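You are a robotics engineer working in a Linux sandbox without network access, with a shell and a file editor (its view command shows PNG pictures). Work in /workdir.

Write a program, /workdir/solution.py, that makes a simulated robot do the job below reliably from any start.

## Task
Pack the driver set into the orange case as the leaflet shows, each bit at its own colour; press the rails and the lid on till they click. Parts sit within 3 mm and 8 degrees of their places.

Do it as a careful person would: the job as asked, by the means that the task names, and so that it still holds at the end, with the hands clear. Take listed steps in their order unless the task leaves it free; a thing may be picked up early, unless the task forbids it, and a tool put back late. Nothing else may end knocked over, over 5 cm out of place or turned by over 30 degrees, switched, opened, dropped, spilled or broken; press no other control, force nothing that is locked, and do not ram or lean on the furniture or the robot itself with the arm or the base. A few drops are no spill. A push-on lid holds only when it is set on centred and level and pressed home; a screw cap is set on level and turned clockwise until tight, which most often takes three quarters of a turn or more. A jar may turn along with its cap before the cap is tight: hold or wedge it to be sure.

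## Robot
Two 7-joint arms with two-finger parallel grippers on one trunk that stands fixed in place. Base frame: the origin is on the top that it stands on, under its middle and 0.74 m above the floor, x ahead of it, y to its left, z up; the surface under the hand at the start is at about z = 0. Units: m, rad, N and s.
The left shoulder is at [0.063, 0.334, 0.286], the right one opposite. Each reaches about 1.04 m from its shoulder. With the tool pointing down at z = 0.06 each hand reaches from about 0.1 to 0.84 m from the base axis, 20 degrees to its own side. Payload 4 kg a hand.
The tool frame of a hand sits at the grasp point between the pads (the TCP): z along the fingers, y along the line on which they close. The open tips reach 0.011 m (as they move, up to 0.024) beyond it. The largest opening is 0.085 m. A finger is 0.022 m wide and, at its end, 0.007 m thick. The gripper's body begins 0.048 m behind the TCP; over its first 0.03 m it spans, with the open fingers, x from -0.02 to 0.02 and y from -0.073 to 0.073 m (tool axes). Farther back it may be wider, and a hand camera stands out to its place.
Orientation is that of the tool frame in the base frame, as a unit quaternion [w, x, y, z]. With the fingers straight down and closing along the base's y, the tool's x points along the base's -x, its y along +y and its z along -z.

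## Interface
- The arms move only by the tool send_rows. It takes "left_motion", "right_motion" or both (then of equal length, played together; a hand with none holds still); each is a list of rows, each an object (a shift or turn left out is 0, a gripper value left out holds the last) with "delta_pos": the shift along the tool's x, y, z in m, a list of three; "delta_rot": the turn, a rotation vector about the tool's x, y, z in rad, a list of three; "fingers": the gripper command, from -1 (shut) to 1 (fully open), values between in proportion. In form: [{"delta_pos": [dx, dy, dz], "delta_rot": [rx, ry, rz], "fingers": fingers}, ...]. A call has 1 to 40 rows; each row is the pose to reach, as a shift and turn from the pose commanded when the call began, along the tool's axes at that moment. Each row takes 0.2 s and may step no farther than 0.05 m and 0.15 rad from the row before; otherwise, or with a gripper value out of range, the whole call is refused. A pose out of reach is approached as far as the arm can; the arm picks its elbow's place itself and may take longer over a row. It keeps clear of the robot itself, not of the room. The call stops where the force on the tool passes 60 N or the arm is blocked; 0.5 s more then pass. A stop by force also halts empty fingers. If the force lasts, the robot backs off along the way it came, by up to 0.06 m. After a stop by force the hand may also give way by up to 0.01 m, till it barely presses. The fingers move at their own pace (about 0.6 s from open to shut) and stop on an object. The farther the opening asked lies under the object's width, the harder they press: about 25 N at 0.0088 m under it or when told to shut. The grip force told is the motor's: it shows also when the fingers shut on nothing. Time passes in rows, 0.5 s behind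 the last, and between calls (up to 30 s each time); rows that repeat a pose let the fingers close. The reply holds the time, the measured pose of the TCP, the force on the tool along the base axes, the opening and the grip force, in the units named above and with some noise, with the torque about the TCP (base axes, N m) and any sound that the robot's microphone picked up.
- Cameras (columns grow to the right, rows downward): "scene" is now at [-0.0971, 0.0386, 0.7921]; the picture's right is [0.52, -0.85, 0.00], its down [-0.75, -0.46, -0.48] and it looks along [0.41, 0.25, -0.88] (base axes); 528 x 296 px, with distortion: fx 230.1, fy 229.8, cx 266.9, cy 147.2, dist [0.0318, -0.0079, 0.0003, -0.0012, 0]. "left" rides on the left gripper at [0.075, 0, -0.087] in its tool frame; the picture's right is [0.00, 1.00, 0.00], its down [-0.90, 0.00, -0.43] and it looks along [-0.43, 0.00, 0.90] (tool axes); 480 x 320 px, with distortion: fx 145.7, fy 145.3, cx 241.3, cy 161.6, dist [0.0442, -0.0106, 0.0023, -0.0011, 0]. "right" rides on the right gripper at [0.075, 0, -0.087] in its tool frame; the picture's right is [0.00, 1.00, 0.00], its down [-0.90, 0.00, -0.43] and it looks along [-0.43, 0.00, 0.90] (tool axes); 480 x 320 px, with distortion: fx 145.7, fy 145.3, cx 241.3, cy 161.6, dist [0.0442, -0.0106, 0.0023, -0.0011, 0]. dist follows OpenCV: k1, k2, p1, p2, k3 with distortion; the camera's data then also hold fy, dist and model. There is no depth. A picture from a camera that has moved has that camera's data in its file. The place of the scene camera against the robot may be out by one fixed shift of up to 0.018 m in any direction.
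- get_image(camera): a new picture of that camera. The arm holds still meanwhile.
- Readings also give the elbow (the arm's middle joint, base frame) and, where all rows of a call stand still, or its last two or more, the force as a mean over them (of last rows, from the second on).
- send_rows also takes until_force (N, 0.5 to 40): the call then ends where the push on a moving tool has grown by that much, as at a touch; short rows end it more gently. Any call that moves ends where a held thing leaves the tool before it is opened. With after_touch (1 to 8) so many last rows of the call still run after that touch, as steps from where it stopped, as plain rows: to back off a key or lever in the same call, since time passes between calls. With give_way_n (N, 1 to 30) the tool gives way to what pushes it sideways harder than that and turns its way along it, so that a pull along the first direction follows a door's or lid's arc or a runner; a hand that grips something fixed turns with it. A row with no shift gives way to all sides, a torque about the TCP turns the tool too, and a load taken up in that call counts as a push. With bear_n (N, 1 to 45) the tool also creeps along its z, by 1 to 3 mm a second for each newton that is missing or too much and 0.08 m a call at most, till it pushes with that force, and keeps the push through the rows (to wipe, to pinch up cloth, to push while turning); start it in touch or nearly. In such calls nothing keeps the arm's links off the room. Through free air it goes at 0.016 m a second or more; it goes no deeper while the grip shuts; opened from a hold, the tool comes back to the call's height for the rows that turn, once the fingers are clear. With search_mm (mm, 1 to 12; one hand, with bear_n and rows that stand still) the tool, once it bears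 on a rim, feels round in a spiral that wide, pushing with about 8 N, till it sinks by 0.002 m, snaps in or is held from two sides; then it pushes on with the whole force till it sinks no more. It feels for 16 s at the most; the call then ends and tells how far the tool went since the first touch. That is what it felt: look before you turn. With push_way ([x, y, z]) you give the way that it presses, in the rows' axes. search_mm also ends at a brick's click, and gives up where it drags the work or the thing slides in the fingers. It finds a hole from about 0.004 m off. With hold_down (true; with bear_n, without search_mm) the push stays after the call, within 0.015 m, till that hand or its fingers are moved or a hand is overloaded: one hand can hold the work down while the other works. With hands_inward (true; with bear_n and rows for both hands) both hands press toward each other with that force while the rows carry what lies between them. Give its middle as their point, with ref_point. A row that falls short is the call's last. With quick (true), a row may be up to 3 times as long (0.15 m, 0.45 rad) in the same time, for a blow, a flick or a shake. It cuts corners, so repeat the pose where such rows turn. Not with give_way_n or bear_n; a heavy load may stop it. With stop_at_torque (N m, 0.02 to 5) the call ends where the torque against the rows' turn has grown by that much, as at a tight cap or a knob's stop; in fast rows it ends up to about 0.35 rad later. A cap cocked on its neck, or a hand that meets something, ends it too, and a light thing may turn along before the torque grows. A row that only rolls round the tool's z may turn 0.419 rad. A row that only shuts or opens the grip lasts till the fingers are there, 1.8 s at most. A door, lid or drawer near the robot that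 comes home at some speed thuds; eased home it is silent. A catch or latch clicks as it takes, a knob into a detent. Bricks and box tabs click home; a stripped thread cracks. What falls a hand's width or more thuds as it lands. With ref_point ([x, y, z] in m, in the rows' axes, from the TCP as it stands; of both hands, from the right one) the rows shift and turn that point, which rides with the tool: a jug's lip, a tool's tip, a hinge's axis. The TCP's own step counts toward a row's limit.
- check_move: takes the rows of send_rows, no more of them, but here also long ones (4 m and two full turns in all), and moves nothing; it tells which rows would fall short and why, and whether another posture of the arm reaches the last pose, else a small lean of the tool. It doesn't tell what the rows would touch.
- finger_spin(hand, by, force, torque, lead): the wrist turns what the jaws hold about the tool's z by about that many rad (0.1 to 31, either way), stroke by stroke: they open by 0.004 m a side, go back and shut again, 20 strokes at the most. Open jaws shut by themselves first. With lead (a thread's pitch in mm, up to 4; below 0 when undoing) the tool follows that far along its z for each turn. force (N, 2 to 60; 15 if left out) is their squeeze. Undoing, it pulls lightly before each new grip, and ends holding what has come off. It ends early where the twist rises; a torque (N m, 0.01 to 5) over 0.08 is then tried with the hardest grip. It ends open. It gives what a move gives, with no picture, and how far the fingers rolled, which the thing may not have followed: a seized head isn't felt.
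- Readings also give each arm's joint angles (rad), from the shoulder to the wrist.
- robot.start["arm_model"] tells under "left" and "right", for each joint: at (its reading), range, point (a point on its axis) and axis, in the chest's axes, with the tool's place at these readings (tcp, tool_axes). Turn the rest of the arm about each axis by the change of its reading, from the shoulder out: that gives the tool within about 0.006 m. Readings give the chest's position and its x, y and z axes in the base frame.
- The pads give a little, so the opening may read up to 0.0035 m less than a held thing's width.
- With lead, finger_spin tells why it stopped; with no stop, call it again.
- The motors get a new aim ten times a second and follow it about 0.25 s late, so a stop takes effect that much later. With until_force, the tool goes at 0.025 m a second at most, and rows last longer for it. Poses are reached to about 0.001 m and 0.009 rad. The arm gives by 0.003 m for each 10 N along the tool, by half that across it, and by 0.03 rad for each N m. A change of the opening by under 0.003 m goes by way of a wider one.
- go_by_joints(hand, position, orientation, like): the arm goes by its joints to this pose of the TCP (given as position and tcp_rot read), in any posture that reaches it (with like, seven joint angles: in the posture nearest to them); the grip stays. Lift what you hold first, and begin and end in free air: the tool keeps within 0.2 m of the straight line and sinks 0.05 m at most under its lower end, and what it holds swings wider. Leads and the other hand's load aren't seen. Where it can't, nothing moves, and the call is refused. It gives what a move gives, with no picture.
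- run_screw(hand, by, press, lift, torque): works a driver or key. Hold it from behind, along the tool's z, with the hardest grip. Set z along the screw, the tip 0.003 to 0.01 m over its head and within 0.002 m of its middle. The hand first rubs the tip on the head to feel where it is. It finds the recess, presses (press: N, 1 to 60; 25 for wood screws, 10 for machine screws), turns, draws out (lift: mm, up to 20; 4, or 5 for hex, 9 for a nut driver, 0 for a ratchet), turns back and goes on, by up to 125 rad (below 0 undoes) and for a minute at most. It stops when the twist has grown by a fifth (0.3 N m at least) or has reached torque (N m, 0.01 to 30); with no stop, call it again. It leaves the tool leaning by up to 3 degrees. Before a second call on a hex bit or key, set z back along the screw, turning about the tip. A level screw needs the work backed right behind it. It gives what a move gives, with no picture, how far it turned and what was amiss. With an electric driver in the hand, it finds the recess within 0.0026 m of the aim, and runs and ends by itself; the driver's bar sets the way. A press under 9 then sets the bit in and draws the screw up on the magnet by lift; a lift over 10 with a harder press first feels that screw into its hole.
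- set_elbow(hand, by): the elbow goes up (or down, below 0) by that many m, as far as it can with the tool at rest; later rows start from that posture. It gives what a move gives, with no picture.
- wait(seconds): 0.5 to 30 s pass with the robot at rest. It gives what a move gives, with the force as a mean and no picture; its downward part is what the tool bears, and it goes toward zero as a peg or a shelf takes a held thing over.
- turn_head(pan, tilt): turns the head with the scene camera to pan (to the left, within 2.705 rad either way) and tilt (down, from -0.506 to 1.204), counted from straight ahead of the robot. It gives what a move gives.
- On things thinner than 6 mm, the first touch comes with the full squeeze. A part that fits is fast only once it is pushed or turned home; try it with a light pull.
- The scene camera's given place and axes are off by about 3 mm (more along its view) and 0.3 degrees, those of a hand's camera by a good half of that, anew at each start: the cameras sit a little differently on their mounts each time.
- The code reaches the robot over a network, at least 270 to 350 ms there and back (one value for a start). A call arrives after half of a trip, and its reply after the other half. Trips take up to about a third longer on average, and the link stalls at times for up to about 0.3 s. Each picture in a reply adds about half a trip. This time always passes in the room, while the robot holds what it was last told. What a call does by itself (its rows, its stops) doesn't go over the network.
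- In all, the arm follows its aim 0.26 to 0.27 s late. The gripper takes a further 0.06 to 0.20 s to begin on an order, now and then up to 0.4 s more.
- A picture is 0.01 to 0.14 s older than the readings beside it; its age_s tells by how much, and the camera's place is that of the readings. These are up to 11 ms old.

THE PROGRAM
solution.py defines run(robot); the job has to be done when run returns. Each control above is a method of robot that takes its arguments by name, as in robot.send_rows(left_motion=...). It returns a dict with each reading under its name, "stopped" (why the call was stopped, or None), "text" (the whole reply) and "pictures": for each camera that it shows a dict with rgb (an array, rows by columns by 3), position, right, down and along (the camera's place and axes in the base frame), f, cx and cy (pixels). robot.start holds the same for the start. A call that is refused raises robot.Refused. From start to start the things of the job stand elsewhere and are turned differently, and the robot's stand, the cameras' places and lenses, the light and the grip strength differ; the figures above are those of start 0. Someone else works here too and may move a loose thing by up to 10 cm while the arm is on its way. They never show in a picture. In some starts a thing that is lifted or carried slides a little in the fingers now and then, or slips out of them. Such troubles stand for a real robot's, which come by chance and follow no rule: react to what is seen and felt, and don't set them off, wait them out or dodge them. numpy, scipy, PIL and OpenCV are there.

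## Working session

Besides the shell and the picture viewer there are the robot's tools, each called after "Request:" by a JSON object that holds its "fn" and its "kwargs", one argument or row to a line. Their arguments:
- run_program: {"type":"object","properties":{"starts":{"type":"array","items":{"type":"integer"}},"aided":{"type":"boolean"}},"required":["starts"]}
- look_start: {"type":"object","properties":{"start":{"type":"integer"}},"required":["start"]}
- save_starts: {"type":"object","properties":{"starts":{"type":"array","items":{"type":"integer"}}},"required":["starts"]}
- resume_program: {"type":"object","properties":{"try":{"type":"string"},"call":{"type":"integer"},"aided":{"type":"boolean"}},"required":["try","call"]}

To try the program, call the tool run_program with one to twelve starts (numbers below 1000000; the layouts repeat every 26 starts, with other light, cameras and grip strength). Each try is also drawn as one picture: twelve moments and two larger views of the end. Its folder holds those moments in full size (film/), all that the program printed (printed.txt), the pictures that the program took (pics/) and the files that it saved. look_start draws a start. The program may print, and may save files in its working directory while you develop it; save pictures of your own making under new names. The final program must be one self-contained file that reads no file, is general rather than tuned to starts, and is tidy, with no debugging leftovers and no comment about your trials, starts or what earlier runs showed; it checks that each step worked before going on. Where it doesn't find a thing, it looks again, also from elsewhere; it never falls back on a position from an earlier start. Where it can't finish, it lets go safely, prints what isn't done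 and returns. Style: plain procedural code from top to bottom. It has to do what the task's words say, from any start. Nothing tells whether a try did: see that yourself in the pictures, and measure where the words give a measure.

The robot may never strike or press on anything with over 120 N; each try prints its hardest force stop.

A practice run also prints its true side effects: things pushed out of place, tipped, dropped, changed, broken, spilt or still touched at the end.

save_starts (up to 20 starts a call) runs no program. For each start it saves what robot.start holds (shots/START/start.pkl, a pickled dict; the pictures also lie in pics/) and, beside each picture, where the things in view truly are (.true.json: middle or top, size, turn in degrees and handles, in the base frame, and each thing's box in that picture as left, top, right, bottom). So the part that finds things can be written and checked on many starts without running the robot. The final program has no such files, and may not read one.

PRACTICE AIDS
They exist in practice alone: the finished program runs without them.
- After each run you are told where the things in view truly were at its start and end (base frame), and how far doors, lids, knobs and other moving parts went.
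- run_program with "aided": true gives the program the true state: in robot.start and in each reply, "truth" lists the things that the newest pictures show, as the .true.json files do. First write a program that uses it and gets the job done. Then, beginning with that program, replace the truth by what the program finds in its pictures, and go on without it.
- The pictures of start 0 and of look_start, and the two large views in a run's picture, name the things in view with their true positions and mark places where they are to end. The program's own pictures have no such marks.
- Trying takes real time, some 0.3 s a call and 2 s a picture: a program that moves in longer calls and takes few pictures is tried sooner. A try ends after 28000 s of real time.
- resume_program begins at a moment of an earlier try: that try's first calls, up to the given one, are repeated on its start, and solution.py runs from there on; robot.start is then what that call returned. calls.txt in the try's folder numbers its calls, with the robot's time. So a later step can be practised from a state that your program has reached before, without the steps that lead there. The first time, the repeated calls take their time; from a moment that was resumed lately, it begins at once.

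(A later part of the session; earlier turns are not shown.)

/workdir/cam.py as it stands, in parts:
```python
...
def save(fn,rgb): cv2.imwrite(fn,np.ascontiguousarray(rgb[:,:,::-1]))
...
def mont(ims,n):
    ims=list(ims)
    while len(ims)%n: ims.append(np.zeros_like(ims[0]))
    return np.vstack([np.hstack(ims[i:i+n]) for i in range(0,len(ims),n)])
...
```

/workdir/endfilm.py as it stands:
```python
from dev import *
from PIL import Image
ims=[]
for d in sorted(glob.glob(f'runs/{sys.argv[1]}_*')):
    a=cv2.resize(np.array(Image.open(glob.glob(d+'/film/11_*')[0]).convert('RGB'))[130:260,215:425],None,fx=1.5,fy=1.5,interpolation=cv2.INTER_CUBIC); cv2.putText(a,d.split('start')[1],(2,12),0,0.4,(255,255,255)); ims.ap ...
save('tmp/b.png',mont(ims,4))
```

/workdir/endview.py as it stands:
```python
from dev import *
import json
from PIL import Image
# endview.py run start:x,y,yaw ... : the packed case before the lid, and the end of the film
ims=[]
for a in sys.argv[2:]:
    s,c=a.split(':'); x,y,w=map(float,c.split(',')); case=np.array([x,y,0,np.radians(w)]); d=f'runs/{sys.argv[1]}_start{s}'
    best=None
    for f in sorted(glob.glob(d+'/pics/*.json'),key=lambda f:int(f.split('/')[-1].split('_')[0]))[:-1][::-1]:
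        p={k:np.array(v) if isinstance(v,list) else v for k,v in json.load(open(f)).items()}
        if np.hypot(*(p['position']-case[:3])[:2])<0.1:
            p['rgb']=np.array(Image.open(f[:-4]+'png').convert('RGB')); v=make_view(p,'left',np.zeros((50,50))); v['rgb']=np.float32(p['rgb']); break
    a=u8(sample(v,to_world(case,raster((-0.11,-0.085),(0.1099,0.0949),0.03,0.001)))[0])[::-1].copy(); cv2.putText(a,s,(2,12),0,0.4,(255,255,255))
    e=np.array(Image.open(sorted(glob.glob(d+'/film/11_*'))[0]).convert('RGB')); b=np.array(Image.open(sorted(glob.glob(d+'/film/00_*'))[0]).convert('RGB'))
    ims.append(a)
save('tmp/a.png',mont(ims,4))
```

View /workdir/tmp/b.png

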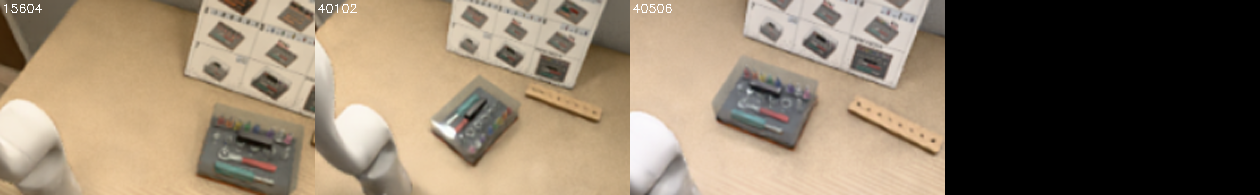

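Request:
{"fn": "run_program", "kwargs": {
  "starts": [52012,104013,156014,208015,260016,312017,364018,416019,468020,520021,572022,624023]
}}

```text
start 52012: the program ran to its end; ended at 1091 s after 486 calls; force stops 0; side effects: none; picture: runs/038_start52012/film.png
truly, at the start (base frame, m): orange driver case middle [0.405, 0.152, 0.01], turned -99.0 degrees; red collar bit middle [0.442, -0.126, 0.033], turned -93.0 degrees; orange collar bit middle [0.446, -0.048, 0.033], turned -93.0 degrees; yellow collar bit middle [0.44, -0.178, 0.033], turned -93.0 degrees; green collar bit middle [0.448, 0.004, 0.033], turned -93.0 degrees; blue collar bit middle [0.445, -0.074, 0.033], turned -93.0 degrees; purple collar bit middle [0.441, -0.152, 0.033], turned -93.0 degrees; white collar bit middle [0.447, -0.022, 0.033], turned -93.0 degrees; pink collar bit middle [0.443, -0.1, 0.033], turned -93.0 degrees; eight millimetre socket middle [0.327, -0.064, 0.014], turned -161.0 degrees; ten millimetre socket middle [0.245, -0.04, 0.014], turned 105.0 degrees; twelve millimetre socket middle [0.283, -0.284, 0.014], turned -56.0 degrees; fourteen millimetre socket middle [0.213, -0.125, 0.014], turned -146.0 degrees; seventeen millimetre socket middle [0.373, -0.112, 0.014], turned -95.0 degrees; extension bar middle [0.29, -0.137, 0.027], turned -86.0 degrees; ratchet middle [0.1, 0.06, 0.012], turned 83.0 degrees
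truly, at the end (base frame, m): orange driver case middle [0.405, 0.152, 0.01], turned -98.0 degrees; red collar bit middle [0.469, 0.219, 0.045], turned -98.0 degrees; orange collar bit middle [0.466, 0.2, 0.045], turned -98.0 degrees; yellow collar bit middle [0.463, 0.18, 0.045], turned -98.0 degrees; green collar bit middle [0.46, 0.16, 0.045], turned -97.0 degrees; blue collar bit middle [0.457, 0.141, 0.045], turned -98.0 degrees; purple collar bit middle [0.453, 0.109, 0.045], turned -98.0 degrees; white collar bit middle [0.45, 0.089, 0.045], turned -99.0 degrees; pink collar bit middle [0.447, 0.069, 0.045], turned -101.0 degrees; fourteen millimetre socket middle [0.42, 0.141, 0.024], turned -89.0 degrees; seventeen millimetre socket middle [0.415, 0.11, 0.024], turned -58.0 degrees; extension bar middle [0.41, 0.077, 0.037], turned -42.0 degrees; ratchet middle [0.386, 0.155, 0.026], turned -98.0 degrees; teal bit driver middle [0.354, 0.162, 0.025], turned -99.0 degrees; long bit rail middle [0.464, 0.18, 0.021], turned -98.0 degrees; short bit rail middle [0.45, 0.089, 0.021], turned -99.0 degrees
The set is packed and the lid is on.

start 104013: the program ran to its end; ended at 1081 s after 446 calls; force stops 0; side effects: none; picture: runs/038_start104013/film.png
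truly, at the start (base frame, m): orange driver case middle [0.365, 0.145, 0.01], turned -89.0 degrees; red collar bit middle [0.506, -0.155, 0.033], turned -79.0 degrees; orange collar bit middle [0.491, -0.079, 0.033], turned -79.0 degrees; yellow collar bit middle [0.515, -0.206, 0.033], turned -79.0 degrees; green collar bit middle [0.481, -0.027, 0.033], turned -79.0 degrees; blue collar bit middle [0.496, -0.104, 0.033], turned -79.0 degrees; purple collar bit middle [0.511, -0.181, 0.033], turned -79.0 degrees; white collar bit middle [0.486, -0.053, 0.033], turned -79.0 degrees; pink collar bit middle [0.501, -0.13, 0.033], turned -79.0 degrees; eight millimetre socket middle [0.303, -0.306, 0.014], turned 52.0 degrees; ten millimetre socket middle [0.355, -0.074, 0.014], turned 88.0 degrees; twelve millimetre socket middle [0.44, -0.309, 0.014], turned -46.0 degrees; fourteen millimetre socket middle [0.271, -0.175, 0.014], turned -78.0 degrees; seventeen millimetre socket middle [0.145, -0.015, 0.014], turned 144.0 degrees; extension bar middle [0.307, -0.222, 0.027], turned -118.0 degrees; ratchet middle [0.412, -0.086, 0.012], turned -105.0 degrees
truly, at the end (base frame, m): orange driver case middle [0.365, 0.145, 0.01], turned -89.0 degrees; red collar bit middle [0.417, 0.222, 0.045], turned -88.0 degrees; orange collar bit middle [0.417, 0.202, 0.045], turned -89.0 degrees; yellow collar bit middle [0.418, 0.182, 0.045], turned -87.0 degrees; green collar bit middle [0.418, 0.162, 0.045], turned -89.0 degrees; blue collar bit middle [0.419, 0.142, 0.045], turned -89.0 degrees; purple collar bit middle [0.419, 0.11, 0.045], turned -44.0 degrees; white collar bit middle [0.42, 0.089, 0.045], turned -58.0 degrees; pink collar bit middle [0.42, 0.07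, 0.045], turned -29.0 degrees; twelve millimetre socket middle [0.38, 0.167, 0.024], turned 59.0 degrees; fourteen millimetre socket middle [0.381, 0.137, 0.024], turned -83.0 degrees; seventeen millimetre socket middle [0.382, 0.104, 0.024], turned 90.0 degrees; extension bar middle [0.383, 0.071, 0.037], turned -117.0 degrees; ratchet middle [0.346, 0.145, 0.026], turned -88.0 degrees; teal bit driver middle [0.313, 0.147, 0.025], turned -89.0 degrees; long bit rail middle [0.418, 0.182, 0.021], turned -89.0 degrees
The set is packed and the lid is on.

start 156014: the program ran to its end; ended at 1217 s after 505 calls; force stops 0; side effects: none; picture: runs/038_start156014/film.png
truly, at the start (base frame, m): orange driver case middle [0.362, 0.236, 0.01], turned -89.0 degrees; red collar bit middle [0.448, -0.048, 0.033], turned -87.0 degrees; orange collar bit middle [0.443, 0.03, 0.033], turned -87.0 degrees; yellow collar bit middle [0.451, -0.1, 0.033], turned -87.0 degrees; green collar bit middle [0.44, 0.081, 0.033], turned -87.0 degrees; blue collar bit middle [0.445, 0.004, 0.033], turned -87.0 degrees; purple collar bit middle [0.45, -0.074, 0.033], turned -87.0 degrees; white collar bit middle [0.442, 0.056, 0.033], turned -87.0 degrees; pink collar bit middle [0.446, -0.022, 0.033], turned -87.0 degrees; eight millimetre socket middle [0.358, -0.011, 0.014], turned 23.0 degrees; ten millimetre socket middle [0.603, -0.115, 0.014], turned -26.0 degrees; twelve millimetre socket middle [0.492, 0.378, 0.014], turned -144.0 degrees; fourteen millimetre socket middle [0.301, 0.089, 0.014], turned -54.0 degrees; seventeen millimetre socket middle [0.657, -0.008, 0.014], turned 26.0 degrees; extension bar middle [0.261, -0.026, 0.027],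 turned -51.0 degrees; ratchet middle [0.322, -0.158, 0.012], turned -124.0 degrees
truly, at the end (base frame, m): orange driver case middle [0.362, 0.236, 0.01], turned -89.0 degrees; red collar bit middle [0.414, 0.313, 0.045], turned -88.0 degrees; orange collar bit middle [0.414, 0.293, 0.045], turned -88.0 degrees; yellow collar bit middle [0.415, 0.274, 0.045], turned -88.0 degrees; green collar bit middle [0.415, 0.254, 0.045], turned -89.0 degrees; blue collar bit middle [0.416, 0.234, 0.045], turned -88.0 degrees; purple collar bit middle [0.416, 0.201, 0.045], turned -42.0 degrees; white collar bit middle [0.417, 0.181, 0.045], turned -57.0 degrees; pink collar bit middle [0.417, 0.161, 0.045], turned -55.0 degrees; eight millimetre socket middle [0.376, 0.313, 0.024], turned 39.0 degrees; ten millimetre socket middle [0.376, 0.286, 0.024], turned 22.0 degrees; twelve millimetre socket middle [0.377, 0.258, 0.024], turned 173.0 degrees; fourteen millimetre socket middle [0.377, 0.228, 0.024], turned -9.0 degrees; seventeen millimetre socket middle [0.379, 0.195, 0.024], turned 67.0 degrees; ratchet middle [0.342, 0.236, 0.026], turned -89.0 degrees; teal bit driver middle [0.31, 0.236, 0.025], turned -88.0 degrees
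The set is packed and the lid is on.

start 208015: the program ran to its end; ended at 1358 s after 522 calls; force stops 0; side effects: none; picture: runs/038_start208015/film.png
truly, at the start (base frame, m): orange driver case middle [0.319, 0.232, 0.01], turned -81.0 degrees; red collar bit middle [0.388, -0.109, 0.033], turned -87.0 degrees; orange collar bit middle [0.384, -0.031, 0.033], turned -87.0 degrees; yellow collar bit middle [0.391, -0.161, 0.033], turned -87.0 degrees; green collar bit middle [0.382, 0.021, 0.033], turned -87.0 degrees; blue collar bit middle [0.386, -0.057, 0.033], turned -87.0 degrees; purple collar bit middle [0.39, -0.135, 0.033], turned -87.0 degrees; white collar bit middle [0.383, -0.005, 0.033], turned -87.0 degrees; pink collar bit middle [0.387, -0.083, 0.033], turned -87.0 degrees; eight millimetre socket middle [0.23, -0.087, 0.014], turned 14.0 degrees; twelve millimetre socket middle [0.554, -0.113, 0.014], turned -31.0 degrees; fourteen millimetre socket middle [0.371, -0.237, 0.014], turned -79.0 degrees; seventeen millimetre socket middle [0.1, 0.186, 0.014], turned 88.0 degrees; ratchet middle [0.324, -0.029, 0.012], turned -89.0 degrees; teal bit driver middle [0.241, 0.033, 0.011], turned -82.0 degrees; long bit rail middle [0.174, 0.133, 0.011], turned -66.0 degrees
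truly, at the end (base frame, m): orange driver case middle [0.319, 0.232, 0.01], turned -81.0 degrees; red collar bit middle [0.361, 0.316, 0.045], turned -82.0 degrees; orange collar bit middle [0.364, 0.296, 0.045], turned -82.0 degrees; yellow collar bit middle [0.367, 0.277, 0.045], turned -82.0 degrees; green collar bit middle [0.369, 0.257, 0.045], turned -82.0 degrees; blue collar bit middle [0.373, 0.237, 0.045], turned -82.0 degrees; purple collar bit middle [0.377, 0.205, 0.045], turned -82.0 degrees; white collar bit middle [0.381, 0.186, 0.045], turned -82.0 degrees; pink collar bit middle [0.384, 0.166, 0.045], turned -82.0 degrees; eight millimetre socket middle [0.324, 0.309, 0.024], turned -6.0 degrees; ten millimetre socket middle [0.327, 0.284, 0.024], turned -95.0 degrees; twelve millimetre socket middle [0.331, 0.256, 0.024], turned 37.0 degrees; fourteen millimetre socket middle [0.336, 0.227, 0.024], turned -83.0 degrees; seventeen millimetre socket middle [0.341, 0.195, 0.024], turned 1.0 degrees; ratchet middle [0.3, 0.23, 0.026], turned -82.0 degrees; teal bit driver middle [0.267, 0.226, 0.025], turned -81.0 degrees
The ratchet has slipped out of the fingers.
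The set is packed and the lid is on.

start 260016: the program ran to its end; ended at 1326 s after 539 calls; force stops 0; side effects: none; picture: runs/038_start260016/film.png
truly, at the start (base frame, m): orange driver case middle [0.359, 0.262, 0.01], turned -100.0 degrees; red collar bit middle [0.455, -0.032, 0.033], turned -98.0 degrees; orange collar bit middle [0.466, 0.045, 0.033], turned -98.0 degrees; yellow collar bit middle [0.447, -0.084, 0.033], turned -98.0 degrees; green collar bit middle [0.474, 0.096, 0.033], turned -98.0 degrees; blue collar bit middle [0.462, 0.019, 0.033], turned -98.0 degrees; purple collar bit middle [0.451, -0.058, 0.033], turned -98.0 degrees; white collar bit middle [0.47, 0.07, 0.033], turned -98.0 degrees; pink collar bit middle [0.459, -0.007, 0.033], turned -98.0 degrees; eight millimetre socket middle [0.302, 0.069, 0.014], turned -14.0 degrees; ten millimetre socket middle [0.41, -0.156, 0.014], turned 24.0 degrees; twelve millimetre socket middle [0.186, -0.005, 0.014], turned -18.0 degrees; fourteen millimetre socket middle [0.213, 0.145, 0.014], turned 177.0 degrees; seventeen millimetre socket middle [0.213, 0.203, 0.014], turned -24.0 degrees; extension bar middle [0.355, 0.001, 0.027], turned -96.0 degrees; ratchet middle [0.162, 0.393, 0.012], turned -175.0 degrees
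truly, at the end (base frame, m): orange driver case middle [0.359, 0.262, 0.01], turned -100.0 degrees; red collar bit middle [0.425, 0.327, 0.045], turned -100.0 degrees; orange collar bit middle [0.422, 0.307, 0.045], turned -100.0 degrees; yellow collar bit middle [0.418, 0.288, 0.045], turned -98.0 degrees; green collar bit middle [0.415, 0.267, 0.045], turned -100.0 degrees; blue collar bit middle [0.41, 0.248, 0.045], turned -100.0 degrees; purple collar bit middle [0.405, 0.217, 0.045], turned -100.0 degrees; white collar bit middle [0.402, 0.197, 0.045], turned -102.0 degrees; pink collar bit middle [0.398, 0.178, 0.045], turned -71.0 degrees; twelve millimetre socket middle [0.378, 0.281, 0.024], turned 48.0 degrees; fourteen millimetre socket middle [0.374, 0.251, 0.024], turned 155.0 degrees; seventeen millimetre socket middle [0.367, 0.218, 0.024], turned -40.0 degrees; extension bar middle [0.361, 0.186, 0.037], turned -91.0 degrees; ratchet middle [0.34, 0.265, 0.026], turned -100.0 degrees; teal bit driver middle [0.308, 0.272, 0.025], turned -100.0 degrees; long bit rail middle [0.418, 0.287, 0.021], turned -100.0 degrees
The set is packed and the lid is on.

start 312017: the program ran to its end; ended at 1297 s after 511 calls; force stops 0; side effects: none; picture: runs/038_start312017/film.png
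truly, at the start (base frame, m): orange driver case middle [0.348, 0.142, 0.01], turned -85.0 degrees; red collar bit middle [0.451, -0.15, 0.033], turned -87.0 degrees; orange collar bit middle [0.447, -0.073, 0.033], turned -87.0 degrees; yellow collar bit middle [0.453, -0.202, 0.033], turned -87.0 degrees; green collar bit middle [0.445, -0.021, 0.033], turned -87.0 degrees; blue collar bit middle [0.448, -0.098, 0.033], turned -87.0 degrees; purple collar bit middle [0.452, -0.176, 0.033], turned -87.0 degrees; white collar bit middle [0.446, -0.047, 0.033], turned -87.0 degrees; pink collar bit middle [0.449, -0.124, 0.033], turned -87.0 degrees; eight millimetre socket middle [0.611, -0.225, 0.014], turned 27.0 degrees; ten millimetre socket middle [0.238, 0.055, 0.014], turned 74.0 degrees; twelve millimetre socket middle [0.295, -0.301, 0.014], turned 64.0 degrees; fourteen millimetre socket middle [0.135, -0.079, 0.014], turned 108.0 degrees; seventeen millimetre socket middle [0.494, 0.052, 0.014], turned 110.0 degrees; extension bar middle [0.236, -0.12, 0.027], turned -70.0 degrees; ratchet middle [0.166, 0.177, 0.012], turned 107.0 degrees
truly, at the end (base frame, m): orange driver case middle [0.348, 0.143, 0.01], turned -84.0 degrees; red collar bit middle [0.394, 0.224, 0.045], turned -85.0 degrees; orange collar bit middle [0.396, 0.204, 0.045], turned -85.0 degrees; yellow collar bit middle [0.398, 0.184, 0.045], turned -85.0 degrees; green collar bit middle [0.4, 0.164, 0.045], turned -85.0 degrees; blue collar bit middle [0.402, 0.144, 0.045], turned -85.0 degrees; purple collar bit middle [0.405, 0.113, 0.045], turned -105.0 degrees; white collar bit middle [0.408, 0.092, 0.045], turned -85.0 degrees; pink collar bit middle [0.409, 0.072,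 0.045], turned -85.0 degrees; twelve millimetre socket middle [0.362, 0.166, 0.024], turned 162.0 degrees; fourteen millimetre socket middle [0.364, 0.136, 0.024], turned 175.0 degrees; seventeen millimetre socket middle [0.368, 0.103, 0.024], turned 119.0 degrees; extension bar middle [0.372, 0.07, 0.037], turned -5.0 degrees; ratchet middle [0.329, 0.141, 0.026], turned -84.0 degrees; teal bit driver middle [0.296, 0.14, 0.025], turned -84.0 degrees; long bit rail middle [0.398, 0.184, 0.021], turned -85.0 degrees
The ratchet has slipped out of the fingers.
The set is packed and the lid is on.

start 364018: the program ran to its end; ended at 1053 s after 453 calls; force stops 0; side effects: none; picture: runs/038_start364018/film.png
truly, at the start (base frame, m): orange driver case middle [0.383, 0.147, 0.01], turned -91.0 degrees; red collar bit middle [0.447, -0.172, 0.033], turned -104.0 degrees; orange collar bit middle [0.466, -0.096, 0.033], turned -104.0 degrees; yellow collar bit middle [0.435, -0.222, 0.033], turned -104.0 degrees; green collar bit middle [0.479, -0.046, 0.033], turned -104.0 degrees; blue collar bit middle [0.46, -0.122, 0.033], turned -104.0 degrees; purple collar bit middle [0.441, -0.197, 0.033], turned -104.0 degrees; white collar bit middle [0.472, -0.071, 0.033], turned -104.0 degrees; pink collar bit middle [0.454, -0.147, 0.033], turned -104.0 degrees; eight millimetre socket middle [0.187, -0.102, 0.014], turned 168.0 degrees; ten millimetre socket middle [0.281, -0.176, 0.014], turned -2.0 degrees; twelve millimetre socket middle [0.36, -0.071, 0.014], turned 55.0 degrees; fourteen millimetre socket middle [0.603, -0.141, 0.014], turned 171.0 degrees; seventeen millimetre socket middle [0.255, 0.259, 0.014], turned 28.0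 degrees; extension bar middle [0.36, -0.217, 0.027], turned -125.0 degrees; ratchet middle [0.314, -0.046, 0.012], turned -88.0 degrees
truly, at the end (base frame, m): orange driver case middle [0.383, 0.147, 0.01], turned -91.0 degrees; red collar bit middle [0.439, 0.222, 0.045], turned -91.0 degrees; orange collar bit middle [0.438, 0.202, 0.045], turned -91.0 degrees; yellow collar bit middle [0.437, 0.182, 0.045], turned -91.0 degrees; green collar bit middle [0.437, 0.162, 0.045], turned -91.0 degrees; blue collar bit middle [0.437, 0.142, 0.045], turned -91.0 degrees; purple collar bit middle [0.437, 0.11, 0.045], turned -76.0 degrees; white collar bit middle [0.436, 0.09, 0.045], turned -77.0 degrees; pink collar bit middle [0.436, 0.07, 0.045], turned -76.0 degrees; twelve millimetre socket middle [0.399, 0.168, 0.024], turned 57.0 degrees; fourteen millimetre socket middle [0.399, 0.138, 0.024], turned 144.0 degrees; seventeen millimetre socket middle [0.399, 0.105, 0.024], turned -10.0 degrees; extension bar middle [0.398, 0.073, 0.037], turned -126.0 degrees; ratchet middle [0.364, 0.147, 0.026], turned -91.0 degrees; teal bit driver middle [0.332, 0.15, 0.025], turned -91.0 degrees; long bit rail middle [0.438, 0.182, 0.021], turned -91.0 degrees
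The set is packed and the lid is on.

start 416019: the program ran to its end; ended at 1059 s after 451 calls; force stops 0; side effects: none; picture: runs/038_start416019/film.png
truly, at the start (base frame, m): orange driver case middle [0.365, 0.15, 0.01], turned -90.0 degrees; red collar bit middle [0.459, -0.169, 0.033], turned -82.0 degrees; orange collar bit middle [0.448, -0.092, 0.033], turned -82.0 degrees; yellow collar bit middle [0.467, -0.221, 0.033], turned -82.0 degrees; green collar bit middle [0.441, -0.04, 0.033], turned -82.0 degrees; blue collar bit middle [0.452, -0.118, 0.033], turned -82.0 degrees; purple collar bit middle [0.463, -0.195, 0.033], turned -82.0 degrees; white collar bit middle [0.445, -0.066, 0.033], turned -82.0 degrees; pink collar bit middle [0.456, -0.143, 0.033], turned -82.0 degrees; eight millimetre socket middle [0.405, 0.023, 0.014], turned -52.0 degrees; ten millimetre socket middle [0.568, -0.211, 0.014], turned -130.0 degrees; twelve millimetre socket middle [0.486, 0.217, 0.014], turned 52.0 degrees; fourteen millimetre socket middle [0.26, 0.048, 0.014], turned -17.0 degrees; seventeen millimetre socket middle [0.17, 0.185, 0.014], turned 171.0 degrees; extension bar middle [0.392, -0.188, 0.027], turned -113.0 degrees; ratchet middle [0.295, -0.073, 0.012], turned -88.0 degrees
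truly, at the end (base frame, m): orange driver case middle [0.365, 0.15, 0.01], turned -90.0 degrees; red collar bit middle [0.419, 0.227, 0.045], turned -91.0 degrees; orange collar bit middle [0.419, 0.206, 0.045], turned -91.0 degrees; yellow collar bit middle [0.418, 0.187, 0.045], turned -91.0 degrees; green collar bit middle [0.419, 0.167, 0.045], turned -91.0 degrees; blue collar bit middle [0.418, 0.147, 0.045], turned -91.0 degrees; purple collar bit middle [0.419, 0.115, 0.045], turned -46.0 degrees; white collar bit middle [0.419, 0.095, 0.045], turned -76.0 degrees; pink collar bit middle [0.419, 0.075, 0.045], turned -46.0 degrees; twelve millimetre socket middle [0.381, 0.172, 0.024], turned 91.0 degrees; fourteen millimetre socket middle [0.381, 0.142, 0.024], turned -103.0 degrees; seventeen millimetre socket middle [0.381, 0.11, 0.024], turned 149.0 degrees; extension bar middle [0.381, 0.077, 0.037], turned -83.0 degrees; ratchet middle [0.346, 0.15, 0.026], turned -89.0 degrees; teal bit driver middle [0.313, 0.151, 0.025], turned -90.0 degrees; long bit rail middle [0.419, 0.186, 0.021], turned -90.0 degrees
The set is packed and the lid is on.

start 468020: the program ran to its end; ended at 1032 s after 452 calls; force stops 0; side effects: none; picture: runs/038_start468020/film.png
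truly, at the start (base frame, m): orange driver case middle [0.348, 0.157, 0.01], turned -85.0 degrees; red collar bit middle [0.421, -0.111, 0.033], turned -81.0 degrees; orange collar bit middle [0.41, -0.034, 0.033], turned -81.0 degrees; yellow collar bit middle [0.429, -0.163, 0.033], turned -81.0 degrees; green collar bit middle [0.402, 0.017, 0.033], turned -81.0 degrees; blue collar bit middle [0.413, -0.06, 0.033], turned -81.0 degrees; purple collar bit middle [0.425, -0.137, 0.033], turned -81.0 degrees; white collar bit middle [0.406, -0.008, 0.033], turned -81.0 degrees; pink collar bit middle [0.417, -0.085, 0.033], turned -81.0 degrees; eight millimetre socket middle [0.401, -0.278, 0.014], turned 179.0 degrees; ten millimetre socket middle [0.477, 0.003, 0.014], turned 179.0 degrees; twelve millimetre socket middle [0.472, 0.141, 0.014], turned -162.0 degrees; fourteen millimetre socket middle [0.229, -0.054, 0.014], turned 58.0 degrees; seventeen millimetre socket middle [0.329, -0.27, 0.014], turned -161.0 degrees; extension bar middle [0.346, -0.065, 0.027], turned -104.0 degrees; ratchet middle [0.286, -0.034, 0.012], turned -97.0 degrees
truly, at the end (base frame, m): orange driver case middle [0.348, 0.157, 0.01], turned -85.0 degrees; red collar bit middle [0.395, 0.238, 0.045], turned -85.0 degrees; orange collar bit middle [0.396, 0.219, 0.045], turned -85.0 degrees; yellow collar bit middle [0.398, 0.199, 0.045], turned -85.0 degrees; green collar bit middle [0.401, 0.178, 0.045], turned -85.0 degrees; blue collar bit middle [0.402, 0.158, 0.045], turned -85.0 degrees; purple collar bit middle [0.405, 0.127, 0.045], turned -85.0 degrees; white collar bit middle [0.407, 0.106, 0.045], turned -71.0 degrees; pink collar bit middle [0.409, 0.086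, 0.045], turned -85.0 degrees; twelve millimetre socket middle [0.362, 0.18, 0.024], turned -160.0 degrees; fourteen millimetre socket middle [0.365, 0.151, 0.024], turned 32.0 degrees; seventeen millimetre socket middle [0.368, 0.118, 0.024], turned -145.0 degrees; extension bar middle [0.37, 0.085, 0.037], turned -69.0 degrees; ratchet middle [0.329, 0.156, 0.026], turned -85.0 degrees; teal bit driver middle [0.297, 0.154, 0.025], turned -85.0 degrees; long bit rail middle [0.399, 0.198, 0.021], turned -85.0 degrees
The set is packed and the lid is on.

start 520021: the program ran to its end; ended at 1435 s after 578 calls; force stops 0; side effects: none; picture: runs/038_start520021/film.png
truly, at the start (base frame, m): orange driver case middle [0.675, 0.631, 0.01], turned 146.0 degrees; red collar bit middle [0.595, 0.276, 0.033], turned -135.0 degrees; orange collar bit middle [0.65, 0.331, 0.033], turned -135.0 degrees; yellow collar bit middle [0.558, 0.24, 0.033], turned -135.0 degrees; blue collar bit middle [0.632, 0.313, 0.033], turned -135.0 degrees; purple collar bit middle [0.576, 0.258, 0.033], turned -135.0 degrees; white collar bit middle [0.668, 0.35, 0.033], turned -135.0 degrees; pink collar bit middle [0.613, 0.295, 0.033], turned -135.0 degrees; eight millimetre socket middle [0.476, 0.367, 0.014], turned -128.0 degrees; ten millimetre socket middle [0.343, 0.286, 0.014], turned -12.0 degrees; twelve millimetre socket middle [0.394, 0.388, 0.014], turned -97.0 degrees; fourteen millimetre socket middle [0.434, 0.329, 0.014], turned 162.0 degrees; seventeen millimetre socket middle [0.837, 0.498, 0.014], turned 3.0 degrees; extension bar middle [0.426, 0.433, 0.027], turned -158.0 degrees; ratchet middle [0.595, 0.465, 0.012], turned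 84.0 degrees; teal bit driver middle [0.526, 0.585, 0.011], turned 121.0 degrees
truly, at the end (base frame, m): orange driver case middle [0.675, 0.631, 0.01], turned 146.0 degrees; red collar bit middle [0.707, 0.544, 0.045], turned -55.0 degrees; orange collar bit middle [0.691, 0.556, 0.045], turned -38.0 degrees; yellow collar bit middle [0.675, 0.567, 0.045], turned -129.0 degrees; green collar bit middle [0.658, 0.577, 0.045], turned -52.0 degrees; blue collar bit middle [0.641, 0.589, 0.045], turned -35.0 degrees; purple collar bit middle [0.615, 0.607, 0.045], turned -80.0 degrees; white collar bit middle [0.598, 0.618, 0.045], turned -111.0 degrees; pink collar bit middle [0.582, 0.629, 0.045], turned -80.0 degrees; eight millimetre socket middle [0.729, 0.575, 0.024], turned -145.0 degrees; ten millimetre socket middle [0.707, 0.59, 0.024], turned -5.0 degrees; twelve millimetre socket middle [0.684, 0.605, 0.024], turned -45.0 degrees; fourteen millimetre socket middle [0.659, 0.623, 0.024], turned 176.0 degrees; seventeen millimetre socket middle [0.632, 0.641, 0.024], turned -16.0 degrees; extension bar middle [0.605, 0.66, 0.037], turned -87.0 degrees; ratchet middle [0.686, 0.647, 0.026], turned 147.0 degrees
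The socket 14 has slipped out of the fingers.
The yellow has slipped out of the fingers.
The set is packed and the lid is on.

start 572022: the program ran to its end; ended at 1052 s after 451 calls; force stops 0; side effects: none; picture: runs/038_start572022/film.png
truly, at the start (base frame, m): orange driver case middle [0.357, 0.209, 0.01], turned -96.0 degrees; red collar bit middle [0.468, -0.115, 0.033], turned -77.0 degrees; orange collar bit middle [0.45, -0.039, 0.033], turned -77.0 degrees; yellow collar bit middle [0.479, -0.166, 0.033], turned -77.0 degrees; green collar bit middle [0.439, 0.012, 0.033], turned -77.0 degrees; blue collar bit middle [0.456, -0.064, 0.033], turned -77.0 degrees; purple collar bit middle [0.473, -0.14, 0.033], turned -77.0 degrees; white collar bit middle [0.445, -0.013, 0.033], turned -77.0 degrees; pink collar bit middle [0.462, -0.089, 0.033], turned -77.0 degrees; eight millimetre socket middle [0.202, 0.056, 0.014], turned -130.0 degrees; ten millimetre socket middle [0.238, -0.111, 0.014], turned 2.0 degrees; twelve millimetre socket middle [0.194, -0.036, 0.014], turned 48.0 degrees; fourteen millimetre socket middle [0.438, -0.236, 0.014], turned 7.0 degrees; seventeen millimetre socket middle [0.313, -0.009, 0.014], turned -26.0 degrees; extension bar middle [0.314, -0.082, 0.027], turned -74.0 degrees; ratchet middle [0.385, -0.195, 0.012], turned -89.0 degrees
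truly, at the end (base frame, m): orange driver case middle [0.357, 0.209, 0.01], turned -96.0 degrees; red collar bit middle [0.419, 0.279, 0.045], turned -97.0 degrees; orange collar bit middle [0.416, 0.259, 0.045], turned -97.0 degrees; yellow collar bit middle [0.415, 0.24, 0.045], turned -96.0 degrees; green collar bit middle [0.413, 0.22, 0.045], turned -97.0 degrees; blue collar bit middle [0.41, 0.2, 0.045], turned -97.0 degrees; purple collar bit middle [0.406, 0.168, 0.045], turned -51.0 degrees; white collar bit middle [0.405, 0.148, 0.045], turned -81.0 degrees; pink collar bit middle [0.402, 0.127, 0.045], turned -82.0 degrees; twelve millimetre socket middle [0.376, 0.229, 0.024], turned 6.0 degrees; fourteen millimetre socket middle [0.372, 0.199, 0.024], turned 30.0 degrees; seventeen millimetre socket middle [0.368, 0.167, 0.024], turned -52.0 degrees; extension bar middle [0.365, 0.134, 0.037], turned -110.0 degrees; ratchet middle [0.338, 0.212, 0.026], turned -96.0 degrees; teal bit driver middle [0.306, 0.217, 0.025], turned -96.0 degrees; long bit rail middle [0.414, 0.239, 0.021], turned -96.0 degrees
The set is packed and the lid is on.

start 624023: the program ran to its end; ended at 1120 s after 463 calls; force stops 0; side effects: none; picture: runs/038_start624023/film.png
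truly, at the start (base frame, m): orange driver case middle [0.756, 0.523, 0.01], turned -135.0 degrees; red collar bit middle [0.605, 0.226, 0.033], turned -133.0 degrees; orange collar bit middle [0.658, 0.283, 0.033], turned -133.0 degrees; yellow collar bit middle [0.569, 0.188, 0.033], turned -133.0 degrees; green collar bit middle [0.694, 0.321, 0.033], turned -133.0 degrees; blue collar bit middle [0.64, 0.264, 0.033], turned -133.0 degrees; purple collar bit middle [0.587, 0.207, 0.033], turned -133.0 degrees; white collar bit middle [0.676, 0.302, 0.033], turned -133.0 degrees; pink collar bit middle [0.623, 0.245, 0.033], turned -133.0 degrees; eight millimetre socket middle [0.393, 0.367, 0.014], turned -78.0 degrees; ten millimetre socket middle [0.519, 0.577, 0.014], turned 76.0 degrees; fourteen millimetre socket middle [0.394, 0.208, 0.014], turned 174.0 degrees; seventeen millimetre socket middle [0.552, 0.281, 0.014], turned 96.0 degrees; extension bar middle [0.437, 0.401, 0.027], turned -165.0 degrees; ratchet middle [0.617, 0.584, 0.012], turned -160.0 degrees; teal bit driver middle [0.56, 0.402, 0.011], turned -150.0 degrees
truly, at the end (base frame, m): orange driver case middle [0.756, 0.523, 0.01], turned -135.0 degrees; red collar bit middle [0.848, 0.539, 0.045], turned -134.0 degrees; orange collar bit middle [0.834, 0.524, 0.045], turned -135.0 degrees; yellow collar bit middle [0.82, 0.511, 0.045], turned -134.0 degrees; green collar bit middle [0.805, 0.496, 0.045], turned 45.0 degrees; blue collar bit middle [0.791, 0.482, 0.045], turned -135.0 degrees; purple collar bit middle [0.768, 0.459, 0.045], turned -135.0 degrees; white collar bit middle [0.754, 0.446, 0.045], turned -149.0 degrees; pink collar bit middle [0.74, 0.432, 0.045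], turned -149.0 degrees; eight millimetre socket middle [0.821, 0.565, 0.024], turned -120.0 degrees; ten millimetre socket middle [0.803, 0.548, 0.024], turned 29.0 degrees; twelve millimetre socket middle [0.783, 0.527, 0.024], turned -140.0 degrees; fourteen millimetre socket middle [0.762, 0.506, 0.024], turned 154.0 degrees; seventeen millimetre socket middle [0.738, 0.484, 0.024], turned 44.0 degrees; extension bar middle [0.714, 0.46, 0.037], turned 165.0 degrees; ratchet middle [0.743, 0.537, 0.026], turned -135.0 degrees
The set is packed and the lid is on.
```

```bash
cd /workdir && export OMP_NUM_THREADS=1 && python endfilm.py 038; python endview.py 038 52012:0.405,0.152,-98 104013:0.365,0.145,-89 156014:0.362,0.236,-89 208015:0.319,0.232,-81 260016:0.359,0.262,-100 312017:0.348,0.143,-84 364018:0.383,0.147,-91 416019:0.365,0.15,-90 468020:0.348,0.157,-85 520021:0.675,0.631,146 572022:0.357,0.209,-96 624023:0.756,0.523,-135; tail -8 runs/038_start52012/calls.txt | cut -c1-260
```

```text
479 1066.8 s get_image
480 1068.2 s send_rows
481 1077.0 s send_rows
482 1079.2 s send_rows
483 1080.9 s send_rows
484 1084.0 s send_rows
485 1087.6 s go_by_joints
486 1091.1 s go_by_joints
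```

View /workdir/tmp/a.png

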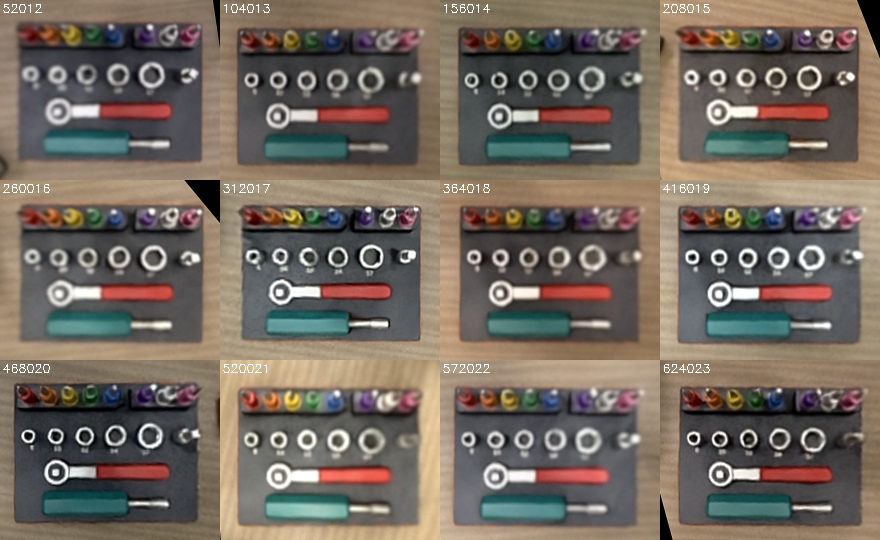

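View /workdir/tmp/b.png

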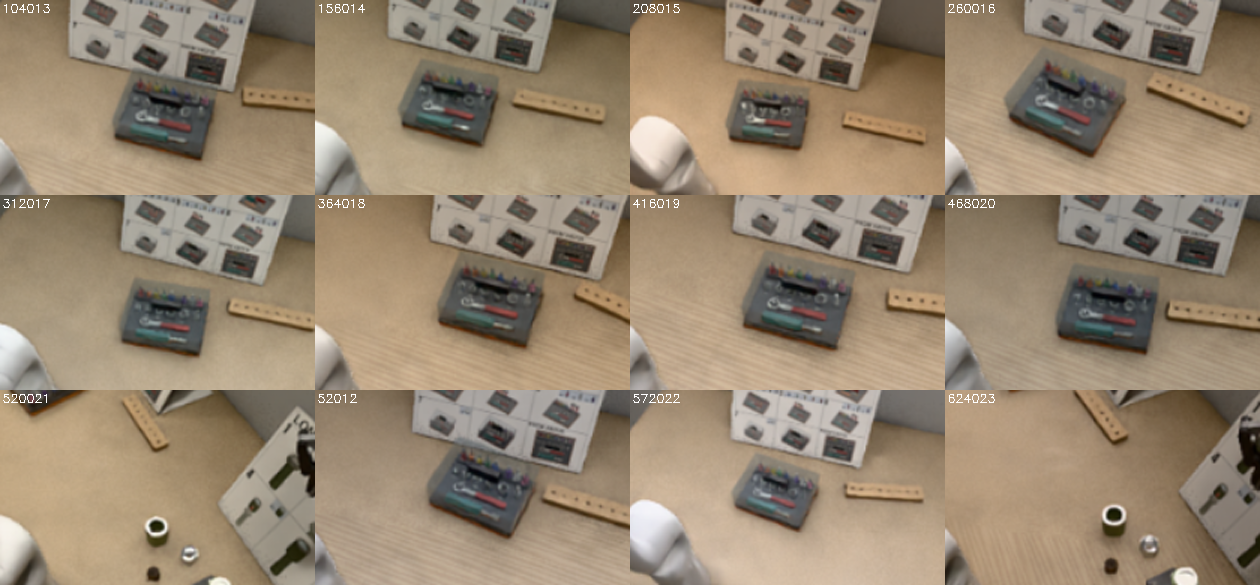

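```bash
cd /workdir && export OMP_NUM_THREADS=1 && python - <<'E'
from dev import *
from PIL import Image
save('tmp/b.png',mont([cv2.resize(np.array(Image.open(glob.glob(f'runs/038_start{s}/film/11_*')[0]).convert('RGB'))[60:170,170:340],None,fx=2,fy=2,interpolation=cv2.INTER_CUBIC) for s in(520021,624023)],2))
E
```

```text
(no output)
```

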